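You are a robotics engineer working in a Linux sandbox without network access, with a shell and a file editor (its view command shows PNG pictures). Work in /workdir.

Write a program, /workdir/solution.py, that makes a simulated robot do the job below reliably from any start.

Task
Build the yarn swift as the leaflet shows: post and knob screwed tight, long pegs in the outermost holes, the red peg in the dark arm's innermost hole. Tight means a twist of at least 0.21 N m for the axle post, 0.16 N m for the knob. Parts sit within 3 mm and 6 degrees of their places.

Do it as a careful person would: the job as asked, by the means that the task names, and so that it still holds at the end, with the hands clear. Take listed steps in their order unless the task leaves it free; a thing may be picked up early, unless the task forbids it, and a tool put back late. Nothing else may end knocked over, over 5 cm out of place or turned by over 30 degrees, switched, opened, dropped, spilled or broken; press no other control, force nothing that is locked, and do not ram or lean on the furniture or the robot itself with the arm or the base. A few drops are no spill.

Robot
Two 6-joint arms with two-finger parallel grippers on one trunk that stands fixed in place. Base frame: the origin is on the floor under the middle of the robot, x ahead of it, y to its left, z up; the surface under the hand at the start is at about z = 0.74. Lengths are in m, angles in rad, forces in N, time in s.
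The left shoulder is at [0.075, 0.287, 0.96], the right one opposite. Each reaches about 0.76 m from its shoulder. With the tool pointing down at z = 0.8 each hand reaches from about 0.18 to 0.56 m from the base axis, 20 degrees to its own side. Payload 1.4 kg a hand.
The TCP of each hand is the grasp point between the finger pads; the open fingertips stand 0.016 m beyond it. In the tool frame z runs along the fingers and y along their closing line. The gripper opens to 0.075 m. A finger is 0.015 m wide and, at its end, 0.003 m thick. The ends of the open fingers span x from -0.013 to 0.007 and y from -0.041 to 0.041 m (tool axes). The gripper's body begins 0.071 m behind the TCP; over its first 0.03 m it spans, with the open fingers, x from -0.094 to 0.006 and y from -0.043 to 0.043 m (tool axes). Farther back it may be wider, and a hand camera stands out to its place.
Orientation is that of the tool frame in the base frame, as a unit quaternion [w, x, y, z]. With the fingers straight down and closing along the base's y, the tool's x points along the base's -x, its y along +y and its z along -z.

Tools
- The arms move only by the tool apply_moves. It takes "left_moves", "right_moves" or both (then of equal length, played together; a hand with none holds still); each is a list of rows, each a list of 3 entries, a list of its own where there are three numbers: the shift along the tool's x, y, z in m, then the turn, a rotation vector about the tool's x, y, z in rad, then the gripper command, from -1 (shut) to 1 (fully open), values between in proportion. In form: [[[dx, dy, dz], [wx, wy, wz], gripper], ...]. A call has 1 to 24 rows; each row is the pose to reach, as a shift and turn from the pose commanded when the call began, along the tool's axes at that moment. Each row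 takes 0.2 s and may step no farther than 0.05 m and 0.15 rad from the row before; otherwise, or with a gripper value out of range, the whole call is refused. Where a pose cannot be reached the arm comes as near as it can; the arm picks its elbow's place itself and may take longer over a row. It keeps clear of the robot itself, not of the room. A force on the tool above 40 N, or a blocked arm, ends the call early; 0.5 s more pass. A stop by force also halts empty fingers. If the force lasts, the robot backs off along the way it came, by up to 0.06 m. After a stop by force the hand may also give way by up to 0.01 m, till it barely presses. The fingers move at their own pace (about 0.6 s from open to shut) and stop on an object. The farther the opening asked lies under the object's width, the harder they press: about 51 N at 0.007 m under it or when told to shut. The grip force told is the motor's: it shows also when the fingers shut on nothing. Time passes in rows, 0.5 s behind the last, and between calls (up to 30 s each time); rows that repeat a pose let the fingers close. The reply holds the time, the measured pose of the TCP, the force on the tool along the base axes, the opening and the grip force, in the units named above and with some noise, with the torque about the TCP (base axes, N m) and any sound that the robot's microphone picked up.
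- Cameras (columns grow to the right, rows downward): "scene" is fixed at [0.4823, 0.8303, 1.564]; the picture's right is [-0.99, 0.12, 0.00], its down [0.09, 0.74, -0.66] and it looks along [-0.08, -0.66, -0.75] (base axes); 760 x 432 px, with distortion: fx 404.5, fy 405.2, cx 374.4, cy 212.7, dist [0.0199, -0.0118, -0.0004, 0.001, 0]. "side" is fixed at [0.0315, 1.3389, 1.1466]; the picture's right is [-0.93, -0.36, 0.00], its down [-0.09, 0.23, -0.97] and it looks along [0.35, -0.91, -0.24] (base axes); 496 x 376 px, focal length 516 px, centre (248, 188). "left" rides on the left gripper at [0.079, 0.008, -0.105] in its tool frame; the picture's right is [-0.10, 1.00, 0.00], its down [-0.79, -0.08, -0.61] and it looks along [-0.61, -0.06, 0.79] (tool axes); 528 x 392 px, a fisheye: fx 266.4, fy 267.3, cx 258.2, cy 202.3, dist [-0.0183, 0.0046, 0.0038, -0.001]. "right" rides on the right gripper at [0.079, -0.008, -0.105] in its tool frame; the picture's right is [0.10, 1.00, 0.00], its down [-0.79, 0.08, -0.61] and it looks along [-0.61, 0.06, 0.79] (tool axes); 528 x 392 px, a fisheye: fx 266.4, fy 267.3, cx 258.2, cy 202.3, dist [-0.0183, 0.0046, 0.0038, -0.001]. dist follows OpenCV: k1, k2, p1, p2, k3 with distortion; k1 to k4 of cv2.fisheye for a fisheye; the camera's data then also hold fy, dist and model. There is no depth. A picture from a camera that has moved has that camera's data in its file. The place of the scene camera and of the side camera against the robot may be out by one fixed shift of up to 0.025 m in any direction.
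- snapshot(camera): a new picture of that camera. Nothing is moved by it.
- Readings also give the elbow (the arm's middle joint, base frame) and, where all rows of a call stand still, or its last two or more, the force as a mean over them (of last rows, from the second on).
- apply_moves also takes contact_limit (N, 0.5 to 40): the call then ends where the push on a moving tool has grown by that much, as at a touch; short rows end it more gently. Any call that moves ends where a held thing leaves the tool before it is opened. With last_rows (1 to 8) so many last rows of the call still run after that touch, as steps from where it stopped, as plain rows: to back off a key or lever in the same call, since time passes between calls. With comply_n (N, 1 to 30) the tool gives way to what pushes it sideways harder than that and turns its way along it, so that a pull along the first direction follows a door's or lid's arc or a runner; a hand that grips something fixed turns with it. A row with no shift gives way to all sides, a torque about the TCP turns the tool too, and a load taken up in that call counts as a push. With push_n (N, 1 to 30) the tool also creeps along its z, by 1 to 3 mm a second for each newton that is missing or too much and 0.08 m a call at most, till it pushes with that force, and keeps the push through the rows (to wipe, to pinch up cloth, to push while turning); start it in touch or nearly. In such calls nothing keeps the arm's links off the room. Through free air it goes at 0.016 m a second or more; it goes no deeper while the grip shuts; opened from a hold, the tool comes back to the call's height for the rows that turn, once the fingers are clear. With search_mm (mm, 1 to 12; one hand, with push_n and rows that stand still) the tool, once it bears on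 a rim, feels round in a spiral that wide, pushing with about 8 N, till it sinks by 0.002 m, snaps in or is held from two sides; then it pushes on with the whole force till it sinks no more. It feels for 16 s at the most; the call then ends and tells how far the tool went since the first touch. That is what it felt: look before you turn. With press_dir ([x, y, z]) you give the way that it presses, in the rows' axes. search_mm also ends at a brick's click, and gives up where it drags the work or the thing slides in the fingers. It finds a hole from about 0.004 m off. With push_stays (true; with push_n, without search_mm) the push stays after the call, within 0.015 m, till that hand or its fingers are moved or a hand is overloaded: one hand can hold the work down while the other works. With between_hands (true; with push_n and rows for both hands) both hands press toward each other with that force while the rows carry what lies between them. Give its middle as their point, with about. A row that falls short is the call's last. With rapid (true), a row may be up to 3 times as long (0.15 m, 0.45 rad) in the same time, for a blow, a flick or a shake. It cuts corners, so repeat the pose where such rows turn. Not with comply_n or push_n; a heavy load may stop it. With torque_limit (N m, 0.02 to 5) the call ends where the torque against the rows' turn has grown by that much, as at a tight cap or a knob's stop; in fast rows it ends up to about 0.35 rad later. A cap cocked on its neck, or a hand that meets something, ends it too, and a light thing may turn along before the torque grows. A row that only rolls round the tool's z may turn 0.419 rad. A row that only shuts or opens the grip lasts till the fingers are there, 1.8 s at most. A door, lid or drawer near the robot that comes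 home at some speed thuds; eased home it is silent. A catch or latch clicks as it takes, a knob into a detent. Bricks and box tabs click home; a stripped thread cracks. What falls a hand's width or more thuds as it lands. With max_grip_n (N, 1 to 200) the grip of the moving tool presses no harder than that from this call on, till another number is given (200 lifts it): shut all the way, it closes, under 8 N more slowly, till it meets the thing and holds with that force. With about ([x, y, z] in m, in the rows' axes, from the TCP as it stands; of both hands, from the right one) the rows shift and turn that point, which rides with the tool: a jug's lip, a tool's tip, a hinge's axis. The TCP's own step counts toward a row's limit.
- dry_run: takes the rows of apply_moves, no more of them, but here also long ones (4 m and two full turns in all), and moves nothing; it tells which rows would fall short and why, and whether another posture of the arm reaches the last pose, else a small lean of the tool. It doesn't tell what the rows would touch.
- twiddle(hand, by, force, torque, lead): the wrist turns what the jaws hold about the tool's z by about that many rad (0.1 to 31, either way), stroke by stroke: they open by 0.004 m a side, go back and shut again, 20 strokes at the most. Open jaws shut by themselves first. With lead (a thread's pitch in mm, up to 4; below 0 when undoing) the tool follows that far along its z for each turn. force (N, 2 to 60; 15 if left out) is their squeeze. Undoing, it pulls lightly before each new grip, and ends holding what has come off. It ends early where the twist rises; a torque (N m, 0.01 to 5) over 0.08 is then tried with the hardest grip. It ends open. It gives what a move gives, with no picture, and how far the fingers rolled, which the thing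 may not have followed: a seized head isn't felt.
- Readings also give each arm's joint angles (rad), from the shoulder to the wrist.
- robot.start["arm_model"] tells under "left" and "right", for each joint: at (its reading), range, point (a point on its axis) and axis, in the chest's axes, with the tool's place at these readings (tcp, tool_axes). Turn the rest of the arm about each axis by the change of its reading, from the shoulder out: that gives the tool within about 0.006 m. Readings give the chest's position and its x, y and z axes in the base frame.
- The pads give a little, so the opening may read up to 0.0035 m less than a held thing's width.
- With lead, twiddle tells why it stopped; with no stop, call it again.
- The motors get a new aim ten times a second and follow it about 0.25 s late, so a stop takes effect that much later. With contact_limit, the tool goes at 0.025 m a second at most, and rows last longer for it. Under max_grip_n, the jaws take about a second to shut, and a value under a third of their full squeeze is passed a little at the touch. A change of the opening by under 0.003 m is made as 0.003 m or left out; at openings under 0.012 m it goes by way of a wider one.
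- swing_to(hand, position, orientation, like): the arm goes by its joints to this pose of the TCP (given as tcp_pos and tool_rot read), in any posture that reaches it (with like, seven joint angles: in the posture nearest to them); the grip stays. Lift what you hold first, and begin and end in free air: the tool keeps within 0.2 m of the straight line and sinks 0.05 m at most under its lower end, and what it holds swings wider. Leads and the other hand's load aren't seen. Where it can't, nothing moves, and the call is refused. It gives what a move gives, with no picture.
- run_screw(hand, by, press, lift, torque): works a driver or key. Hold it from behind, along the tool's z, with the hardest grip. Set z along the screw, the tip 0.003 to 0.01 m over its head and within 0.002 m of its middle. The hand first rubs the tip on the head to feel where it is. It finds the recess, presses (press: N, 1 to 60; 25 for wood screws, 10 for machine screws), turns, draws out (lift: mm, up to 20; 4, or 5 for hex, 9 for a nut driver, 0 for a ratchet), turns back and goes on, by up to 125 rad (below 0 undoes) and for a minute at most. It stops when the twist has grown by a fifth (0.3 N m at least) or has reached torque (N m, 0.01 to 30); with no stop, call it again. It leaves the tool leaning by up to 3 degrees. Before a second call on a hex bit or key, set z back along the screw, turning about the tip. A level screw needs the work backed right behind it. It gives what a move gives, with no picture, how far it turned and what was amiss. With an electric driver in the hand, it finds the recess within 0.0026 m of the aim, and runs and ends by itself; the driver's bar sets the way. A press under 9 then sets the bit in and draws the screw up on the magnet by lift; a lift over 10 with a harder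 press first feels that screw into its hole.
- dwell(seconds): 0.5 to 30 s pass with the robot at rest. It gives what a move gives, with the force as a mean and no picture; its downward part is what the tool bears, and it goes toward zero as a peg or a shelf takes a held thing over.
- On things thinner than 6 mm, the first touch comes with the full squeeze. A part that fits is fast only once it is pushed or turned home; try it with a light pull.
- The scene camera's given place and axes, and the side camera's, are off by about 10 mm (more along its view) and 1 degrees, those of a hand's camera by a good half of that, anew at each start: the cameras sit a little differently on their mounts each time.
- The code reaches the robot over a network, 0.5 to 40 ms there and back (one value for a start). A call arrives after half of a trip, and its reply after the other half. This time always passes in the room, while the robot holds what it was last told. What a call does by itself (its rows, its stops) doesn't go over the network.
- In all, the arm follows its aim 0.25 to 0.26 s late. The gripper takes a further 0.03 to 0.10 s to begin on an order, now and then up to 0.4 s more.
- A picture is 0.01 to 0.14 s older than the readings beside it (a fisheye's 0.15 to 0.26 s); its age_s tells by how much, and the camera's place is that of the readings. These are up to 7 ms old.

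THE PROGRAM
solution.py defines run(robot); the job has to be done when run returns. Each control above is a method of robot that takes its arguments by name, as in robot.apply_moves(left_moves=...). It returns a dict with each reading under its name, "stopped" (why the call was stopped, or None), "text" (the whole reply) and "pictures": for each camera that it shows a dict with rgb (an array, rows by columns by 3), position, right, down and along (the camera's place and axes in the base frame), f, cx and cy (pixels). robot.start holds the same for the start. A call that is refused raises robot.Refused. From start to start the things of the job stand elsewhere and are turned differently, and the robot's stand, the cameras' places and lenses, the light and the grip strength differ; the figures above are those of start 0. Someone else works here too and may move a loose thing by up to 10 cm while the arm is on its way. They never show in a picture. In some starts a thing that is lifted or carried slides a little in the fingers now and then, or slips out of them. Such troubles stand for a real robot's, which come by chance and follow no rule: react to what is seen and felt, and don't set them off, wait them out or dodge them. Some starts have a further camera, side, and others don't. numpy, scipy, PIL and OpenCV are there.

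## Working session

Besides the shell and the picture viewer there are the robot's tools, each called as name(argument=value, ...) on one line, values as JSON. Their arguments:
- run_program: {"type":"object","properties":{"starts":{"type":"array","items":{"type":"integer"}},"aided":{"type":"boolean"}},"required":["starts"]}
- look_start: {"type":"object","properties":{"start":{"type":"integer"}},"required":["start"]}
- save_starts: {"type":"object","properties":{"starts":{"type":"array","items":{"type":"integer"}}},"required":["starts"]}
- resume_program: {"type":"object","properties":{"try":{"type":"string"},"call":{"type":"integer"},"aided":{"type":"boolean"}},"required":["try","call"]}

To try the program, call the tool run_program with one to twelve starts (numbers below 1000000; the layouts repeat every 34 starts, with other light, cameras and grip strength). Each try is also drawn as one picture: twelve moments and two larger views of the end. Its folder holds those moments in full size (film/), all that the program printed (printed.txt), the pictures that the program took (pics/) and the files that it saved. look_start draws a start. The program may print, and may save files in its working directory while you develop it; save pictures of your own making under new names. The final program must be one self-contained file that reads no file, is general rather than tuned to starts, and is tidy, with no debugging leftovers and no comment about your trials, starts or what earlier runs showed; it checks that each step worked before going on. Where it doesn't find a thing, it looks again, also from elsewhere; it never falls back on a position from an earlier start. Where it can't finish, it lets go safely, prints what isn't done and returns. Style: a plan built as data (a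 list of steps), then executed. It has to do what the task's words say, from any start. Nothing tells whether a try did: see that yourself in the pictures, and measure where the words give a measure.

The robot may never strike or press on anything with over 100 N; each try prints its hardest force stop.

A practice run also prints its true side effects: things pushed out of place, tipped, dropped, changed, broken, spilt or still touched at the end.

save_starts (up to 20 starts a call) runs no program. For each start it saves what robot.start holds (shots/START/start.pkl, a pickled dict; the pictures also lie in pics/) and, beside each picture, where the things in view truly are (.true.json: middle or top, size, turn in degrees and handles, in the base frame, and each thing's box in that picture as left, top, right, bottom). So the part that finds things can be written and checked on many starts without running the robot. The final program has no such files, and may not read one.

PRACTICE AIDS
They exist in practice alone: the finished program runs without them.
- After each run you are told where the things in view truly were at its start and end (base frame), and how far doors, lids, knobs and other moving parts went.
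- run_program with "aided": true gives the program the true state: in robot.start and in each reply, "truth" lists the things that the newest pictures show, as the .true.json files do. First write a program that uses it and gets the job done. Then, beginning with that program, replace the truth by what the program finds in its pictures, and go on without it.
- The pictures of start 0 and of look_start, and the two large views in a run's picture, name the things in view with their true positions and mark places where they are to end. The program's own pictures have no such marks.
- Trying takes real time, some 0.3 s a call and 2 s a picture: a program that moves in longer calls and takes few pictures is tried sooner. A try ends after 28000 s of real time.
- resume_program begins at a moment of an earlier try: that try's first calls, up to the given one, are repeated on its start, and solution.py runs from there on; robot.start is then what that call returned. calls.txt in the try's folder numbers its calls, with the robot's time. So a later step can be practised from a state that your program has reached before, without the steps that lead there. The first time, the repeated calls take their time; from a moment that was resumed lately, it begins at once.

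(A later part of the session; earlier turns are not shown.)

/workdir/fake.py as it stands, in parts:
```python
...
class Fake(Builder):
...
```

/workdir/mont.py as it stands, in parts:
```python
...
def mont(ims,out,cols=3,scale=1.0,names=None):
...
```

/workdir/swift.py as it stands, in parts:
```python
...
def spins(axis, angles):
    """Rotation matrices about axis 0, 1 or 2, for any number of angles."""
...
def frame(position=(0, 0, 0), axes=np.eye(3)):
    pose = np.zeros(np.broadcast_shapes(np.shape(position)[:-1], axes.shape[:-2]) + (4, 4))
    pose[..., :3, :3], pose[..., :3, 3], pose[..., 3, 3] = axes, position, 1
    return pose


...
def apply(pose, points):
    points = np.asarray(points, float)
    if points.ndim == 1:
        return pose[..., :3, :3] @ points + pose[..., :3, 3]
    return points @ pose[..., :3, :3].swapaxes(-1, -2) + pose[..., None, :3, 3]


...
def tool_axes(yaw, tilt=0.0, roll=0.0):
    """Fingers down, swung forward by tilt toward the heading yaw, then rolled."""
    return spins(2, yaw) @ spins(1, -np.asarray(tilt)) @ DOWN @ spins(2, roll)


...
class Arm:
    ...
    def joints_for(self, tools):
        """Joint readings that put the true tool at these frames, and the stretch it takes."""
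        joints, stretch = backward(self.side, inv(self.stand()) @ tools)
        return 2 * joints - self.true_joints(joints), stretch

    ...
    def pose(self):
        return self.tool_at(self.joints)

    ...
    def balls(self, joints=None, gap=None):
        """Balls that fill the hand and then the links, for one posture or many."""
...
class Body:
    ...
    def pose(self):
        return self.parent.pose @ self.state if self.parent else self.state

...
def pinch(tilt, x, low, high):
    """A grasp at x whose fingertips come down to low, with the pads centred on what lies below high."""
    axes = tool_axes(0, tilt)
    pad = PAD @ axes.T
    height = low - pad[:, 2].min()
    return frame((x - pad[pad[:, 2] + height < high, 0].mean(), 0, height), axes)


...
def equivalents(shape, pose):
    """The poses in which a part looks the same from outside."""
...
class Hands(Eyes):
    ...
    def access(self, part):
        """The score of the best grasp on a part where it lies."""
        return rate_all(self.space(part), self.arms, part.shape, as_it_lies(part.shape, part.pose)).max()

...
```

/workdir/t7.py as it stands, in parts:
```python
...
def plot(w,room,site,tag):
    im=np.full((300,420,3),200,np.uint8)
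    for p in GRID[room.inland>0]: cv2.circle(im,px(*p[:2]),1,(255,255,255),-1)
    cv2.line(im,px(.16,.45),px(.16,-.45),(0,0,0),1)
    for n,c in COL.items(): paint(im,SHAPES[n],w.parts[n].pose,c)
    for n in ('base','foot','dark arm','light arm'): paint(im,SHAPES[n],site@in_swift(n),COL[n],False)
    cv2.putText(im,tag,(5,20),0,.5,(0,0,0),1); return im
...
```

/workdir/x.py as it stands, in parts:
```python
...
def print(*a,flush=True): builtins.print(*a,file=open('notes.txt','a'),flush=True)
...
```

```bash
cd /workdir && cat fake.py t11.py && cat src/g_space.py && grep -n "def tool_axes" -A8 src/a_geom.py && python3 t11.py 5 6 9 14 16 21 24 27
```

```text
"""kinematic dry run of the whole plan on a layout's truth"""
from t7 import *
import traceback
class Fake(Builder):
    def __init__(s,start,verbose=False):
        s.world,s.room=fake(start); s.arms,s.parts=list(s.world.arms.values()),s.world.parts
        s.aims,s.openings,s.shut={},dict.fromkeys(s.arms,FULL_GAP),set(); s.site,s.holes,s.sought,s.holder_home=None,{},[],None; s.seats={'outermost':OUTER_SEATS}; s.v=verbose; s.log=[]; s.reply={}; s.worst=1
        for a in s.arms: s.resync(a)
    def survey(s): pass
    def find_inner_hole(s): s.seats['innermost']=INNER_SEATS[:1]
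    def drag(s,p,a,t,sh): s.pd=dragged(p,apply(p.pose@t,FINGERTIP),sh)[-1]; super().drag(p,a,t,sh)
    def find_missing(s,views):
        for p in s.parts.values():
            if p.state is None: p.state=s.pd
    def note(s,*w):
        if w[0] in('hop','aside','sweep','holes','drag'): s.log.append(w)
        if s.v and w[0] not in('lower','press','seat','down','dragged'): print(*w)
    def reading(s,a,n): return np.zeros(3)
    def look(s,a): return None
    def verdict(s,v,p): return True
    def confirm(s,a,p,seat):
        t=heading(inv(seat.local)@p.local); p.state=seat.local@frame(axes=spins(2,0 if p.shape.round else t-wrap(t,PI)))
    def grips(s,a,p): return True
    def stroke(s,a,p,seat,span,w): s.log.append(('span',round(float(span),1))); return True
    def send(s,a,aims,**o):
        j,st=backward(a.side,aims); steps=inv(np.r_[[s.aims[a]],aims[:-1]])@aims
        assert norm(steps[:,:3,3]).max()<.05 and norm(rotvec(steps)).max()<.15,'step'
        if freedom(j,st).min()<-.02: s.log.append(('LIMIT',freedom(j,st).min().round(2),traceback.extract_stack()[-3].name,traceback.extract_stack()[-4].name))
        s.world.move_arm(a,j[-1]); s.aims[a]=aims[-1]; p=s.world.held_by(a); a.gap=(p.shape.width if p else .03) if a in s.shut else s.openings[a]; return True
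def press(s,forces): s.rig.slide(s.arm,s.tool(0))
Fitting.press=press
def one(st,verbose=False):
    t=time.time(); j=Fake(st,verbose); ok='ok'
    for step in PLAN:
        try: getattr(j,step.action)(*step.arguments)
        except Trouble as e:
            ok=f'FAIL {step.text}: {e}'
            if verbose: traceback.print_exc()
            break
    c=lambda k:sum(w[0]==k for w in j.log)
    print(st,f'{time.time()-t:.0f}s site',j.site[:2,3].round(2),round(heading(j.site)/DEG),'hops',c('hop'),'aside',c('aside'),'drag',c('drag'),'sweeps',c('sweep'),'span',[w[1] for w in j.log if w[0]=='span'],'holes',[float(w[1][-1]) for w in j.log if w[0]=='holes'],[w for w in j.log if w[0]=='LIMIT'][:2],ok,flush=True)
    return j
if __name__=='__main__':
    if len(sys.argv)==2: one(int(sys.argv[1]),True)
    else:
        from multiprocessing import Pool
        def f(s): one(s)
        Pool(2).map(f,[int(a) for a in sys.argv[1:]] or range(34),1)
from fake import *
import swift
ims=[]
for s in map(int,sys.argv[1:]):
    j=one(s); im=plot(j.world,j.room,j.site,str(s)); ims.append(im)
    for n,p in j.parts.items():
        if p.parent is None and apply(p.pose,p.shape.balls[:,:3])[:,0].mean()<.25 or p.parent in j.arms: print('    ',n,p.pose[:3,3],'axis',p.pose[:3,2 if p.shape.round else 0],p.parent and p.parent.name)
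mont(ims,'v/a.png',4,1.1)


# ---------------------------------------------------------------- free space and paths

FINGERS = 2 * len(FINGER_BALLS)
TRANSIT_MARGIN = 0.025
# How far the leaflet leans back, at least, for its height.
LEAFLET_SLOPE = 0.4
# The robot keeps its hands, as it reads them, this far from its shelf.
SHELF_GUARD = 0.016
# How far the hand goes for a radian of each joint, roughly.
JOINT_REACH = np.array([0.5, 0.5, 0.4, 0.25, 0.25, 0.2])


class Room:
    """Where the table's top was seen. What lies beyond it counts as wall or leaflet."""

    def __init__(self):
        self.table = np.zeros(GRID.shape[:2], bool)
        self.map_edges()

    def add(self, view):
        blue, = from_above(view, 0, view.likeness(BLUE))
        self.table |= ndimage.binary_opening(blue > 0.5, iterations=2)

    def map_edges(self, parts=()):
        table = self.table.copy()
        for part in parts:
            for solid in part.shape.solids:
                table |= distance_to(apply(inv(part.pose), GRID + 0.008 * Z), solid) < 0.012
        table = ndimage.binary_fill_holes(ndimage.binary_closing(table, iterations=4))
        x, y = GRID[..., 0], GRID[..., 1]
        near = (x < 0.5) & (y > -0.38) & (y < 0.58) | (x < 0.32) & (y > -0.42) & (y < 0.7)
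        hull = cv2.convexHull(cv2.findNonZero(np.uint8(table | near)))
        self.inland, self.to_leaflet, self.to_wall = (
            CELL * ndimage.distance_transform_edt(area)
            for area in (table, table | near, cv2.fillPoly(np.uint8(0 * near), [hull], 1)))

    def around(self, points):
        foot = points - LEAFLET_SLOPE * np.clip(points[..., 2:] - TABLE, 0, 0.3) * X
        return np.minimum(self.read(self.to_wall, points), self.read(self.to_leaflet, foot))

    @staticmethod
    def read(distances, points):
        cells = ((points[..., :2] - GRID[0, 0, :2]) / CELL).round().astype(int)
        cells = np.clip(cells, 0, np.subtract(distances.shape, 1))
        return distances[cells[..., 0], cells[..., 1]]


class Space:
    """All that an arm and its load have to keep clear of."""

    def __init__(self, room, parts, postures=()):
        self.room, self.things = room, [(part.shape, part.pose) for part in parts]
        self.arm_balls = {arm.side: arm.balls(joints) for arm, joints in postures}

    def around(self, balls, enough=0.06):
        """Distance of each ball from the parts, the robot's trunk and the room."""
        centres, radii = balls[..., :3], balls[..., 3]
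        distance = np.min([distance_to(centres, SHELF), distance_to(centres, MAST), self.room.around(centres)], 0)
        for shape, pose in self.things:
            local = apply(inv(pose), centres)
            near = distance_to(local, shape.bounds) < np.minimum(distance, radii + enough)
            for solid in shape.solids if near.any() else ():
                distance[near] = np.minimum(distance[near], distance_to(local[near], solid))
        return np.minimum(distance - radii, enough)

    def clearance(self, arm, joints, gap=None, load=None, grazing=0.0):
        """Least distance to anything, for each posture. The fingers may graze the table."""
        balls = arm.balls(joints, gap)
        moving, own, hand = balls[:, :-4], balls[:, -4:], balls[:, :-len(LINK_BALLS)]
        if load:
            held = apply(arm.tool_at(joints) @ load.local, load.shape.balls[:, :3])
            held = np.concatenate([held, 0 * held[..., :1] + load.shape.balls[:, 3:]], -1)
            moving, hand = np.concatenate([moving, held], 1), np.concatenate([hand, held], 1)
        height = moving[..., 2] - moving[..., 3] - TABLE
        height[:, :FINGERS] += grazing * (height[:, :FINGERS] > -1.5 * MM)
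        least = [np.minimum(self.around(moving), height).min(1), apart(hand, own)]
        as_read = apply(forward(arm.side, joints)[0], hand_balls(arm.gap if gap is None else gap)[:, :3])
        least.append((distance_to(as_read, SHELF) - balls[:, :as_read.shape[1], 3]).min(1) - SHELF_GUARD)
        least.append(apart(moving, self.arm_balls[-arm.side][None]) - 0.012)
        return np.min(least, 0)


def apart(balls, others):
    here, there = balls[..., :3], others[..., :3]
    squares = (here ** 2).sum(2)[..., None] + (there ** 2).sum(2)[:, None] - 2 * here @ there.swapaxes(1, 2)
    return (np.sqrt(np.abs(squares)) - balls[:, :, None, 3] - others[:, None, :, 3]).min((1, 2))


def freedom(joints, stretch):
    """The angle that is left to the nearest joint limit or to the straight elbow."""
    limits = np.minimum(joints - LOWEST, HIGHEST - joints).min(-1)
    elbow = np.where(stretch < 1, np.arccos(np.clip(stretch, -1, 1)) / 3, -1)
    return np.minimum(np.minimum(limits, elbow), 2.5 - joints[..., 2])


def through(postures, spacing=0.012):
    legs = [np.linspace(a, b, 2 + int(norm((b - a) * JOINT_REACH) / spacing))[1:]
            for a, b in zip(postures, postures[1:])]
    return np.concatenate([postures[:1]] + legs)


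def find_path(space, arm, goal, gap, load, random):
    """Postures from the present one to the goal: straight, over the top, or by a detour."""
    ends = np.array([arm.joints, goal])
    at_ends = space.clearance(arm, ends, gap, load) - 2 * MM

    def raised(heights):
        joints = arm.joints_for(shifted(arm.tool_at(ends), np.outer(heights, Z)))[0]
        return np.clip(joints, LOWEST + [0.03, 0.03, 0.5, 0.03, 0.03, 0.03], HIGHEST - 0.03)

    def detour(scatter):
        tops = raised(random.uniform(0, 0.16, 2))
        middle = tops[0] + random.uniform(0, 1, 6) * (tops[1] - tops[0])
        middle += random.normal(0, scatter, 6) * [1, 0.7, 0.7, 0.3, 0.2, 2]
        return np.array([ends[0], tops[0], np.clip(middle, LOWEST + 0.03, HIGHEST - 0.03), tops[1], ends[1]])

    def routes():
        yield ends
        for height in (0.03, 0.06, 0.1, 0.14):
            yield np.insert(ends, 1, raised([height, height]), 0)
        yield from sorted(map(detour, np.linspace(0.1, 0.6, 200)),
                          key=lambda route: norm(np.diff(route, axis=0) * JOINT_REACH).sum())

    best = (-np.inf, None)
    for route in routes():
        path = through(route)
        gone = np.r_[0, np.cumsum(norm(np.diff(path, axis=0) * JOINT_REACH))]
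        margin = np.minimum(at_ends[0] + 0.15 * gone, at_ends[1] + 0.15 * (gone[-1] - gone))
        margin = np.minimum(margin, TRANSIT_MARGIN)
        spare = (space.clearance(arm, path[::3], gap, load) - margin[::3]).min()
        if spare > best[0] and path[:, 2].max() < max(2.5, ends[:, 2].max() + 0.01):
            clearance = space.clearance(arm, path, gap, load)
            spare = (clearance - margin).min()
            if spare >= 0:
                return path
            if spare > best[0] and clearance.min() > min(0.008, at_ends.min()):
                best = spare, path
    if best[1] is None:
        raise Trouble(f"no free way for the {arm.name} arm")
    return best[1]
123:def tool_axes(yaw, tilt=0.0, roll=0.0):
124-    """Fingers down, swung forward by tilt toward the heading yaw, then rolled."""
125-    return spins(2, yaw) @ spins(1, -np.asarray(tilt)) @ DOWN @ spins(2, roll)
126-
127-
128-def strung(start, end, spacing):
129-    count = max(2, 1 + math.ceil(norm(np.subtract(end, start)) / spacing))
130-    return np.linspace(start, end, count)
131-
5 18s site [0.39 0.16] -150 hops 16 aside 0 drag 0 sweeps 4 span [3.9, 3.9] holes [-0.2, -0.4, -0.4, -0.4, -0.6] [] ok
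6 14s site [0.4  0.14] -165 hops 16 aside 0 drag 1 sweeps 2 span [3.9, 3.9] holes [-0.1, -0.3, -0.4, -0.4, -0.4] [] ok
9 17s site [0.4  0.18] -150 hops 16 aside 0 drag 5 sweeps 2 span [3.9, 3.9] holes [-0.0, -0.1, -0.1, -0.4, -6.1] [] ok
14 13s site [0.39 0.36] -135 hops 15 aside 0 drag 1 sweeps 2 span [3.9, 3.9] holes [-0.1, -0.1, -0.5, -0.5, -0.4] [] ok
16 19s site [0.39 0.15] 45 hops 17 aside 0 drag 1 sweeps 4 span [3.9, 3.9] holes [-0.0, -0.3, -0.4, -0.5, -0.6] [] ok
21 18s site [0.4  0.13] -135 hops 17 aside 0 drag 1 sweeps 2 span [3.9, 3.9] holes [-0.0, -0.2, -0.3, -0.5, -0.4] [] ok
24 24s site [0.4  0.17] 150 hops 17 aside 0 drag 2 sweeps 2 span [3.9, 3.9] holes [-0.0, -0.1, -0.3, -0.3, -0.3] [] ok
27 16s site [0.4  0.18] -150 hops 16 aside 0 drag 1 sweeps 2 span [3.9, 3.9] holes [-0.0, -0.1, -0.1, -0.5, -0.3] [] ok
```

View /workdir/v/a.png

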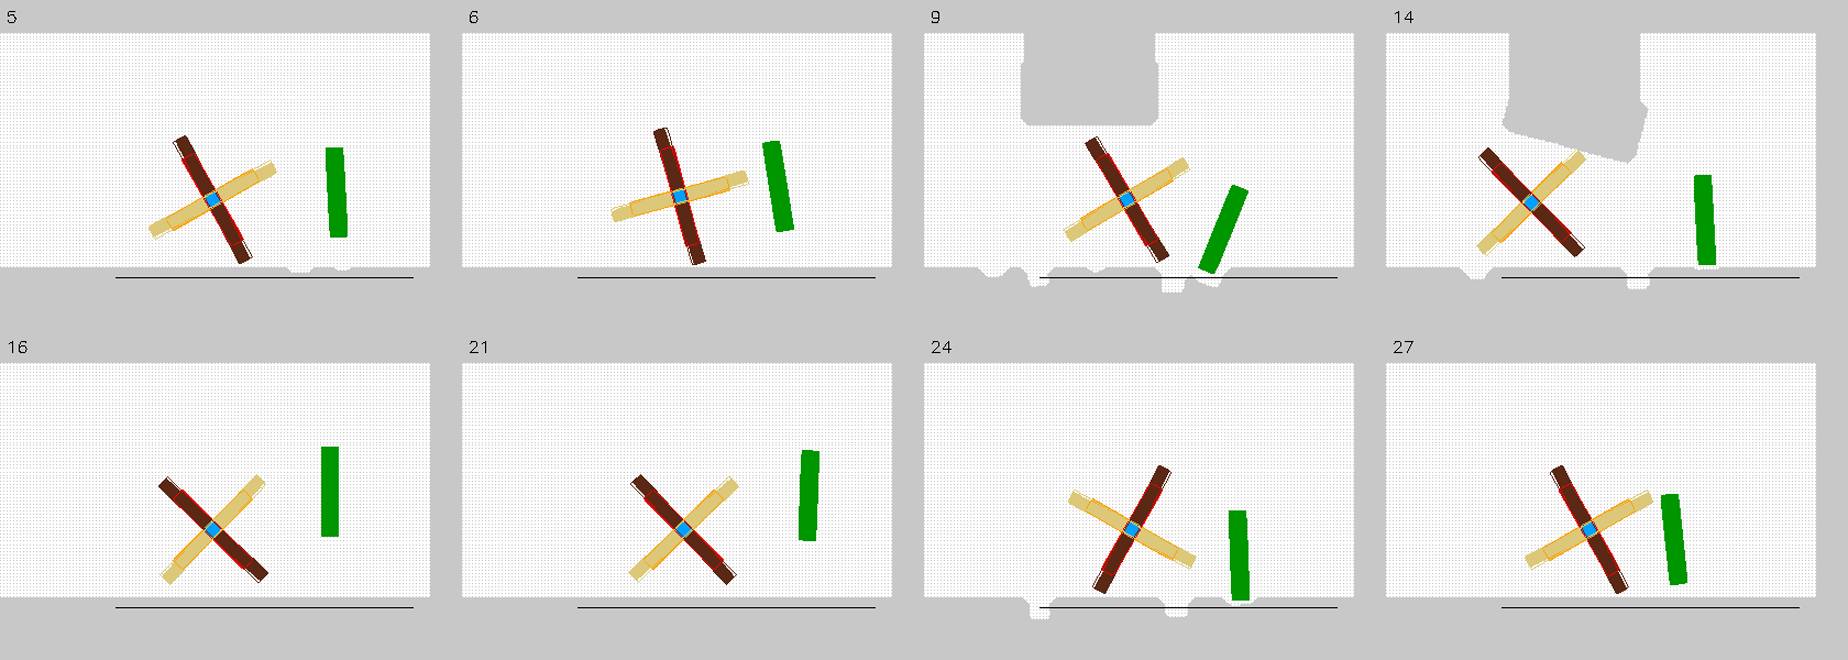

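```bash
cd /workdir && export OMP_NUM_THREADS=1 && cat > t14.py <<'EOF'
from fake import *
ims=[]
for s in range(34):
    j=Fake(s); bad=[]
    for n,p in j.parts.items():
        if p.shape is HOLDER: continue
        a=j.access(p)
        if a<-1.15:
            c=apply(p.pose,p.shape.balls[:,:3]).mean(0); bad.append(f'{n} {a:.1f} ({c[0]:.2f},{c[1]:.2f})')
    if bad: print(s,bad)
    if any('inf' in b for b in bad): ims.append(plot(j.world,j.room,frame((2,2,0)),str(s)))
mont(ims,'v/a.png',4,1.1)
EOF
python3 t14.py
```

```text
5 ['washer 1 -1.2 (0.21,-0.24)']
6 ['post -inf (0.76,-0.13)']
9 ['dark arm -inf (0.36,0.48)', 'foot -inf (0.28,0.05)', 'red peg -inf (0.17,-0.07)']
14 ['foot -inf (0.29,0.05)']
15 ['post -1.4 (0.33,-0.41)']
16 ['washer 2 -inf (0.71,0.01)']
19 ['red peg -1.2 (0.20,-0.21)']
21 ['foot -inf (0.70,-0.01)']
24 ['dark arm -inf (0.35,0.46)', 'foot -inf (0.29,0.03)']
27 ['foot -inf (0.63,0.12)']
28 ['knob -inf (0.68,-0.00)']
33 ['post -1.8 (0.22,-0.09)']
```

View /workdir/v/a.png

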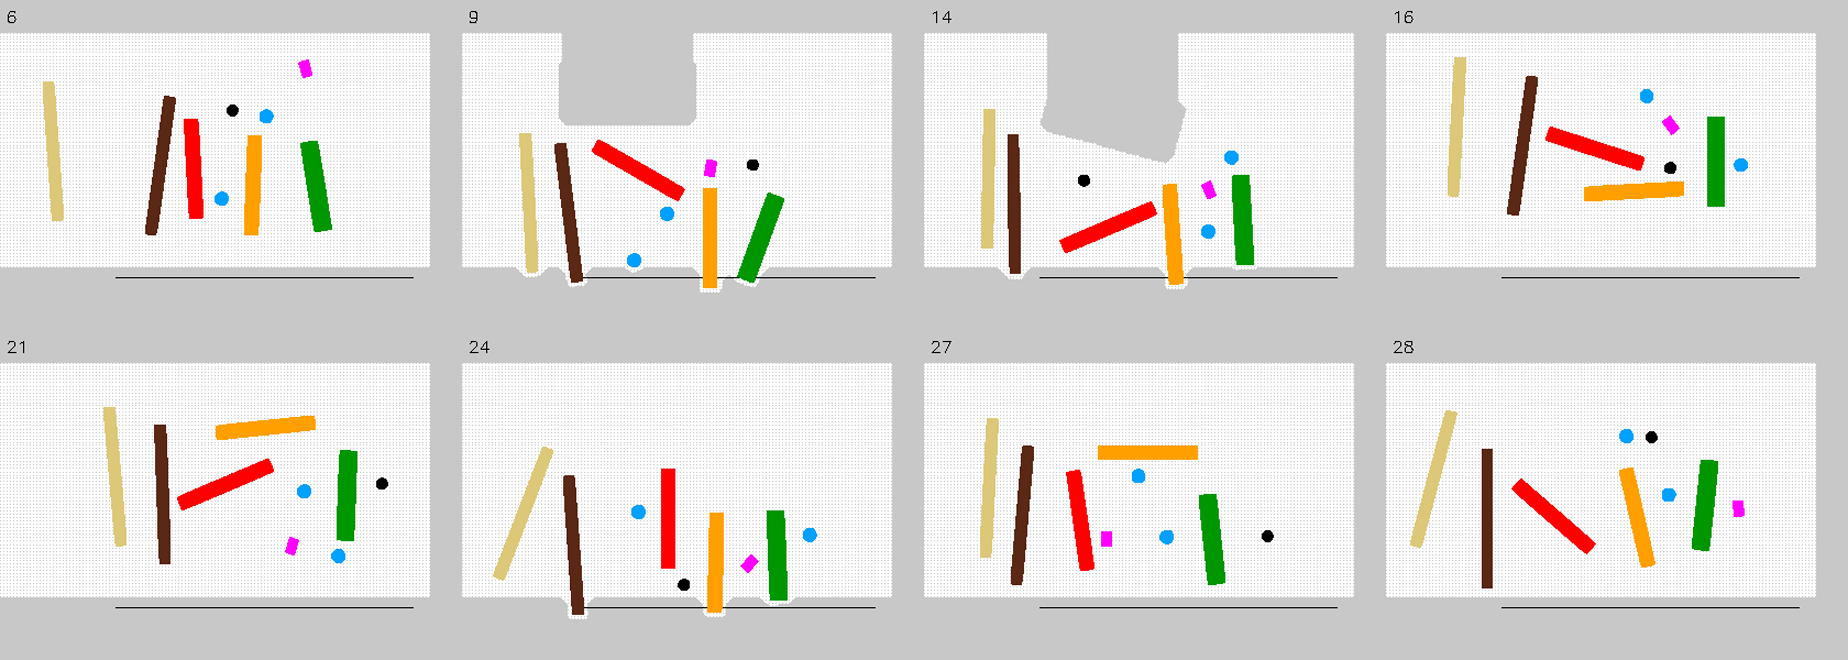

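```bash
cd /workdir && export OMP_NUM_THREADS=1 && cat > t15.py <<'EOF'
from fake import *
def bend(arm,tools):
    q,st=arm.joints_for(tools); lim=np.minimum(q-LOWEST,HIGHEST-q).min(-1)
    d=np.sqrt(st*2*UPPER_ARM*FOREARM+UPPER_ARM**2+FOREARM**2)
    full=math.sqrt(UPPER_ARM**2+FOREARM**2+2*UPPER_ARM*FOREARM*math.cos(.3))
    return np.where(lim>.04,full-d,-1)
for s,n in ((21,'foot'),(27,'foot')):
    j=Fake(s); p=j.parts[n]
    for skew in (0,10,15,20,25,30):
        best=(-9,)
        for arm in j.arms:
            for x in (0,.06,.11,.135):
              for sx in (1,-1):
                for tilt in (-30,0,15,30,40,46):
                  for sk in (1,-1):
                    for H in (frame(),HALF_TURN):
                        g=frame((0,0,.012),spins(0,sk*skew*DEG))@frame((0,0,-.012))@pinch(tilt*DEG,sx*x,.003+.026*math.sin(skew*DEG),.024)
                        best=max(best,(float(bend(arm,p.pose@H@g)),arm.name,sx*x,tilt))
        print(s,skew,best)
for s,n in ((16,'washer 2'),(28,'knob')):
    j=Fake(s); p=j.parts[n]
    for tilt in (40,46,50):
        print(s,tilt,[float(bend(arm,equivalents(p.shape,p.pose)@pinch(tilt*DEG,0,.0015,p.shape.height)).max().round(3)) for arm in j.arms])
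j=Fake(6); p=j.parts['post']; print(p.pose)
for z in (.005,.03,.06,.085):
    print(z,[[float(bend(arm,equivalents(p.shape,p.pose)@frame(z*Z,tool_axes(0,t*DEG))@frame(-.011*Z)).max().round(3)) for t in (-135,-45,45,135)] for arm in j.arms])
print(pinch(46*DEG,0,.0015,.008))
EOF
python3 t15.py
```

```text
21 0 (-0.07876363386685081, 'left', -0.135, 46)
21 10 (-0.039933961725427514, 'left', -0.135, 46)
21 15 (-0.020604357556866182, 'left', -0.135, 46)
21 20 (-0.001571430714967903, 'left', -0.135, 46)
21 25 (0.016989561367905248, 'left', -0.135, 46)
21 30 (0.034826606356542666, 'left', -0.135, 46)
27 0 (-0.03582338145621056, 'left', 0, 46)
27 10 (0.003961235814398556, 'left', 0, 46)
27 15 (0.025326200059656634, 'left', -0.11, 30)
27 20 (0.047746949004000505, 'left', -0.135, 15)
27 25 (0.07018589167607142, 'left', -0.135, 15)
27 30 (0.09208258860508017, 'left', -0.135, 15)
16 40 [-0.055, -0.064]
16 46 [-0.033, -0.042]
16 50 [-0.019, -0.028]
28 40 [-0.033, -0.028]
28 46 [-0.012, -0.006]
28 50 [0.001, 0.007]
[[-0.     0.259 -0.966  0.813]
 [-0.    -0.966 -0.259 -0.12 ]
 [-1.     0.     0.     0.755]
 [ 0.     0.     0.     1.   ]]
0.005 [[-1.0, -0.224, -1.0, -1.0], [-1.0, -0.093, -1.0, -1.0]]
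0.03 [[-1.0, -0.209, -1.0, -1.0], [-1.0, -0.068, -1.0, -1.0]]
0.06 [[-1.0, -0.191, -1.0, -1.0], [-1.0, -0.038, -1.0, -1.0]]
0.085 [[-1.0, -0.177, -1.0, -1.0], [-1.0, -0.013, -1.0, -1.0]]
[[-0.695  0.     0.719 -0.007]
 [ 0.     1.     0.     0.   ]
 [-0.719  0.    -0.695  0.018]
 [ 0.     0.     0.     1.   ]]
```

```bash
cd /workdir && grep -n "" runs/024_start28/printed.txt | grep -v -E "held|stroke|^[0-9]+:$" | sed -n '12,75p' | cut -d: -f2- | cut -c1-150; grep -h -A6 "hop knob" runs/024_start{1,3,8,9,27}/printed.txt | grep lower | cut -c1-60
```

```text
[64] seat foot [-0.1  0.7  0.   0.4  0.4 -0. ] True
MARK s5 call 64
[64] hop post right [-0.006 -0.     0.029] 1.833 [ 0.271 -0.141  0.755]
[82] hop post left [-0.004 -0.     0.031] 2.356 [ 0.28 -0.04  0.74]
[101] hop post left [-0.    -0.     0.033] 3.142 [0.398 0.155 0.764]
[119] lower [ 0.4  0.2  7.1  0.1 -0.1  0.1] [0. 0. 0.]
[191] twists [0.0, 0.0, 0.09, 0.18, 0.28, 0.32, 0.36, 0.35, 0.33, 0.35, 0.36, 0.43] [-1.1  0.7 23.6] [-0.6  0.8 -5.3  0.  -0.1  3.8]
[195] seat post [ 1.  -0.1  0.   0.4 -0.2 -0. ] True
MARK s6 call 195
[195] hop washer 1 left [-0.002  0.004  0.019] 2.618 [0.393 0.155 0.809]
[211] lower [ 0.   0.6 42.7  0.1 -0.   0.1] [0. 0. 0.]
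[212] lower [ 0.8  0.2 37.2  0.  -0.2  0.1] [0. 0. 0.]
[213] lower [ 1.1  0.5 36.9  0.2 -0.3  0. ] [0. 0. 0.]
[216] lower [ 0.4  1.2 26.2  0.1  0.2  0.1] [0. 0. 0.]
[217] lower [-0.2  1.  15.2  0.   0.2  0.2] [0. 0. 0.]
[218] lower [-0.1  0.6  4.3  0.1  0.1  0.1] [0. 0. 0.]
[219] lower [ 0.7  0.5  0.5  0.1 -0.1  0.1] [0. 0. 0.]
[222] seat washer 1 [ 0.2  0.2  0.9 -0.1  0.4 -0. ] True
MARK s7 call 222
[222] hop dark arm left [-0.003  0.     0.019] 3.142 [0.393 0.155 0.817]
[237] lower [-0.4 -0.  35.1  0.3  0.   0. ] [0. 0. 0.]
[238] lower [ 0.8 -0.3 29.7  0.3 -0.1  0.1] [0. 0. 0.]
[239] lower [ 0.7 -0.3 29.5  0.3 -0.1  0.1] [0. 0. 0.]
[242] lower [ 0.1 -0.6 29.4  0.  -0.3 -0. ] [0. 0. 0.]
[245] lower [ 0.2 -0.5 19.   0.3 -0.   0.1] [0. 0. 0.]
[246] lower [ 0.1 -0.1  8.4  0.3  0.   0.1] [0. 0. 0.]
[247] lower [ 0.6 -0.1  1.3  0.3 -0.1  0.1] [0. 0. 0.]
[248] lower [ 0.6 -0.1  1.2  0.3 -0.1  0.1] [0. 0. 0.]
[251] ASTRAY dark arm [[  0.99 169.18]] [0.   0.68] [0.394 0.155 0.818]
[251]    -> [0.391 0.154 0.823]
[251] seat dark arm [-2.8  0.3  6.4 -0.8  1.8 -0.3] True
[251] TROUBLE put the dark arm on : the dark arm isn't in its seat
[255] hop dark arm left [-0.003 -0.     0.019] 3.142 [0.393 0.155 0.817]
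[270] lower [-0.5  0.8 35.4  0.2  0.  -0.3] [0. 0. 0.]
[271] lower [-0.3  0.7 24.   0.2 -0.1 -0.4] [0. 0. 0.]
[272] lower [-0.1  0.6 13.   0.2 -0.1 -0.4] [0. 0. 0.]
[273] lower [ 0.1  0.4  1.9  0.1 -0.2 -0.4] [0. 0. 0.]
[274] lower [ 0.7  0.6  1.   0.  -0.2 -0.3] [0. 0. 0.]
[277] seat dark arm [-0.5 -0.2  3.  -1.3  0.8 -0.6] True
[277] TROUBLE put the dark arm on : the dark arm isn't in its seat
[281] hop dark arm left [-0.003 -0.     0.019] 3.142 [0.393 0.155 0.817]
[296] lower [ 1.7 -0.3 42.3 -0.4 -0.7  0.3] [0. 0. 0.]
[297] lower [ 1.7 -0.3 42.1 -0.6 -0.6  0.3] [0. 0. 0.]
[300] lower [ 1.9  0.8 42.4 -0.6 -0.6  0.2] [0. 0. 0.]
[302] TROUBLE put the dark arm on : the left arm was stopped on its way
[305] ASTRAY base [[  0.18 130.8 ]] [0.   0.87] [0.393 0.155 0.74 ]
[305]    -> [0.393 0.155 0.74 ]
[337] TROUBLE put the dark arm on : the dark arm isn't to be seen
[350] ASTRAY base [[  0.2  133.92]] [0.   0.99] [0.393 0.155 0.74 ]
[350]    -> [0.393 0.155 0.74 ]
[370] TROUBLE put the dark arm on : the dark arm isn't to be seen
[389] ASTRAY base [[ 0.23 51.64]] [0.   0.27] [0.393 0.155 0.74 ]
[389]    -> [0.393 0.155 0.74 ]
[403] TROUBLE put the dark arm on : the dark arm isn't to be seen
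GAVE UP put the dark arm on
END calls 406 real 886s cpu 102s ["251 the dark arm isn't in its seat", "277 the dark arm isn't in its seat", '302 the left arm was stopped on its way
[379] lower [ 1.4  0.1 12.   0.1 -0.2  0.1] [0. 0. 0.]
[380] lower [ 1.5 -0.6 11.6 -0.1 -0.4  0. ] [0. 0. 0.]
[356] lower [-0.3  0.7  8.5 -0.3 -0.   0.1] [0. 0. 0.]
[340] lower [ 0.4 -0.4  7.7  0.2 -0.2 -0.1] [0. 0. 0.]
[525] lower [ 0.3 -0.1  7.7 -0.1 -0.1  0.1] [0. 0. 0.]
[465] lower [ 0.1  0.   7.5  0.1 -0.1  0.3] [0. 0. 0.]
```

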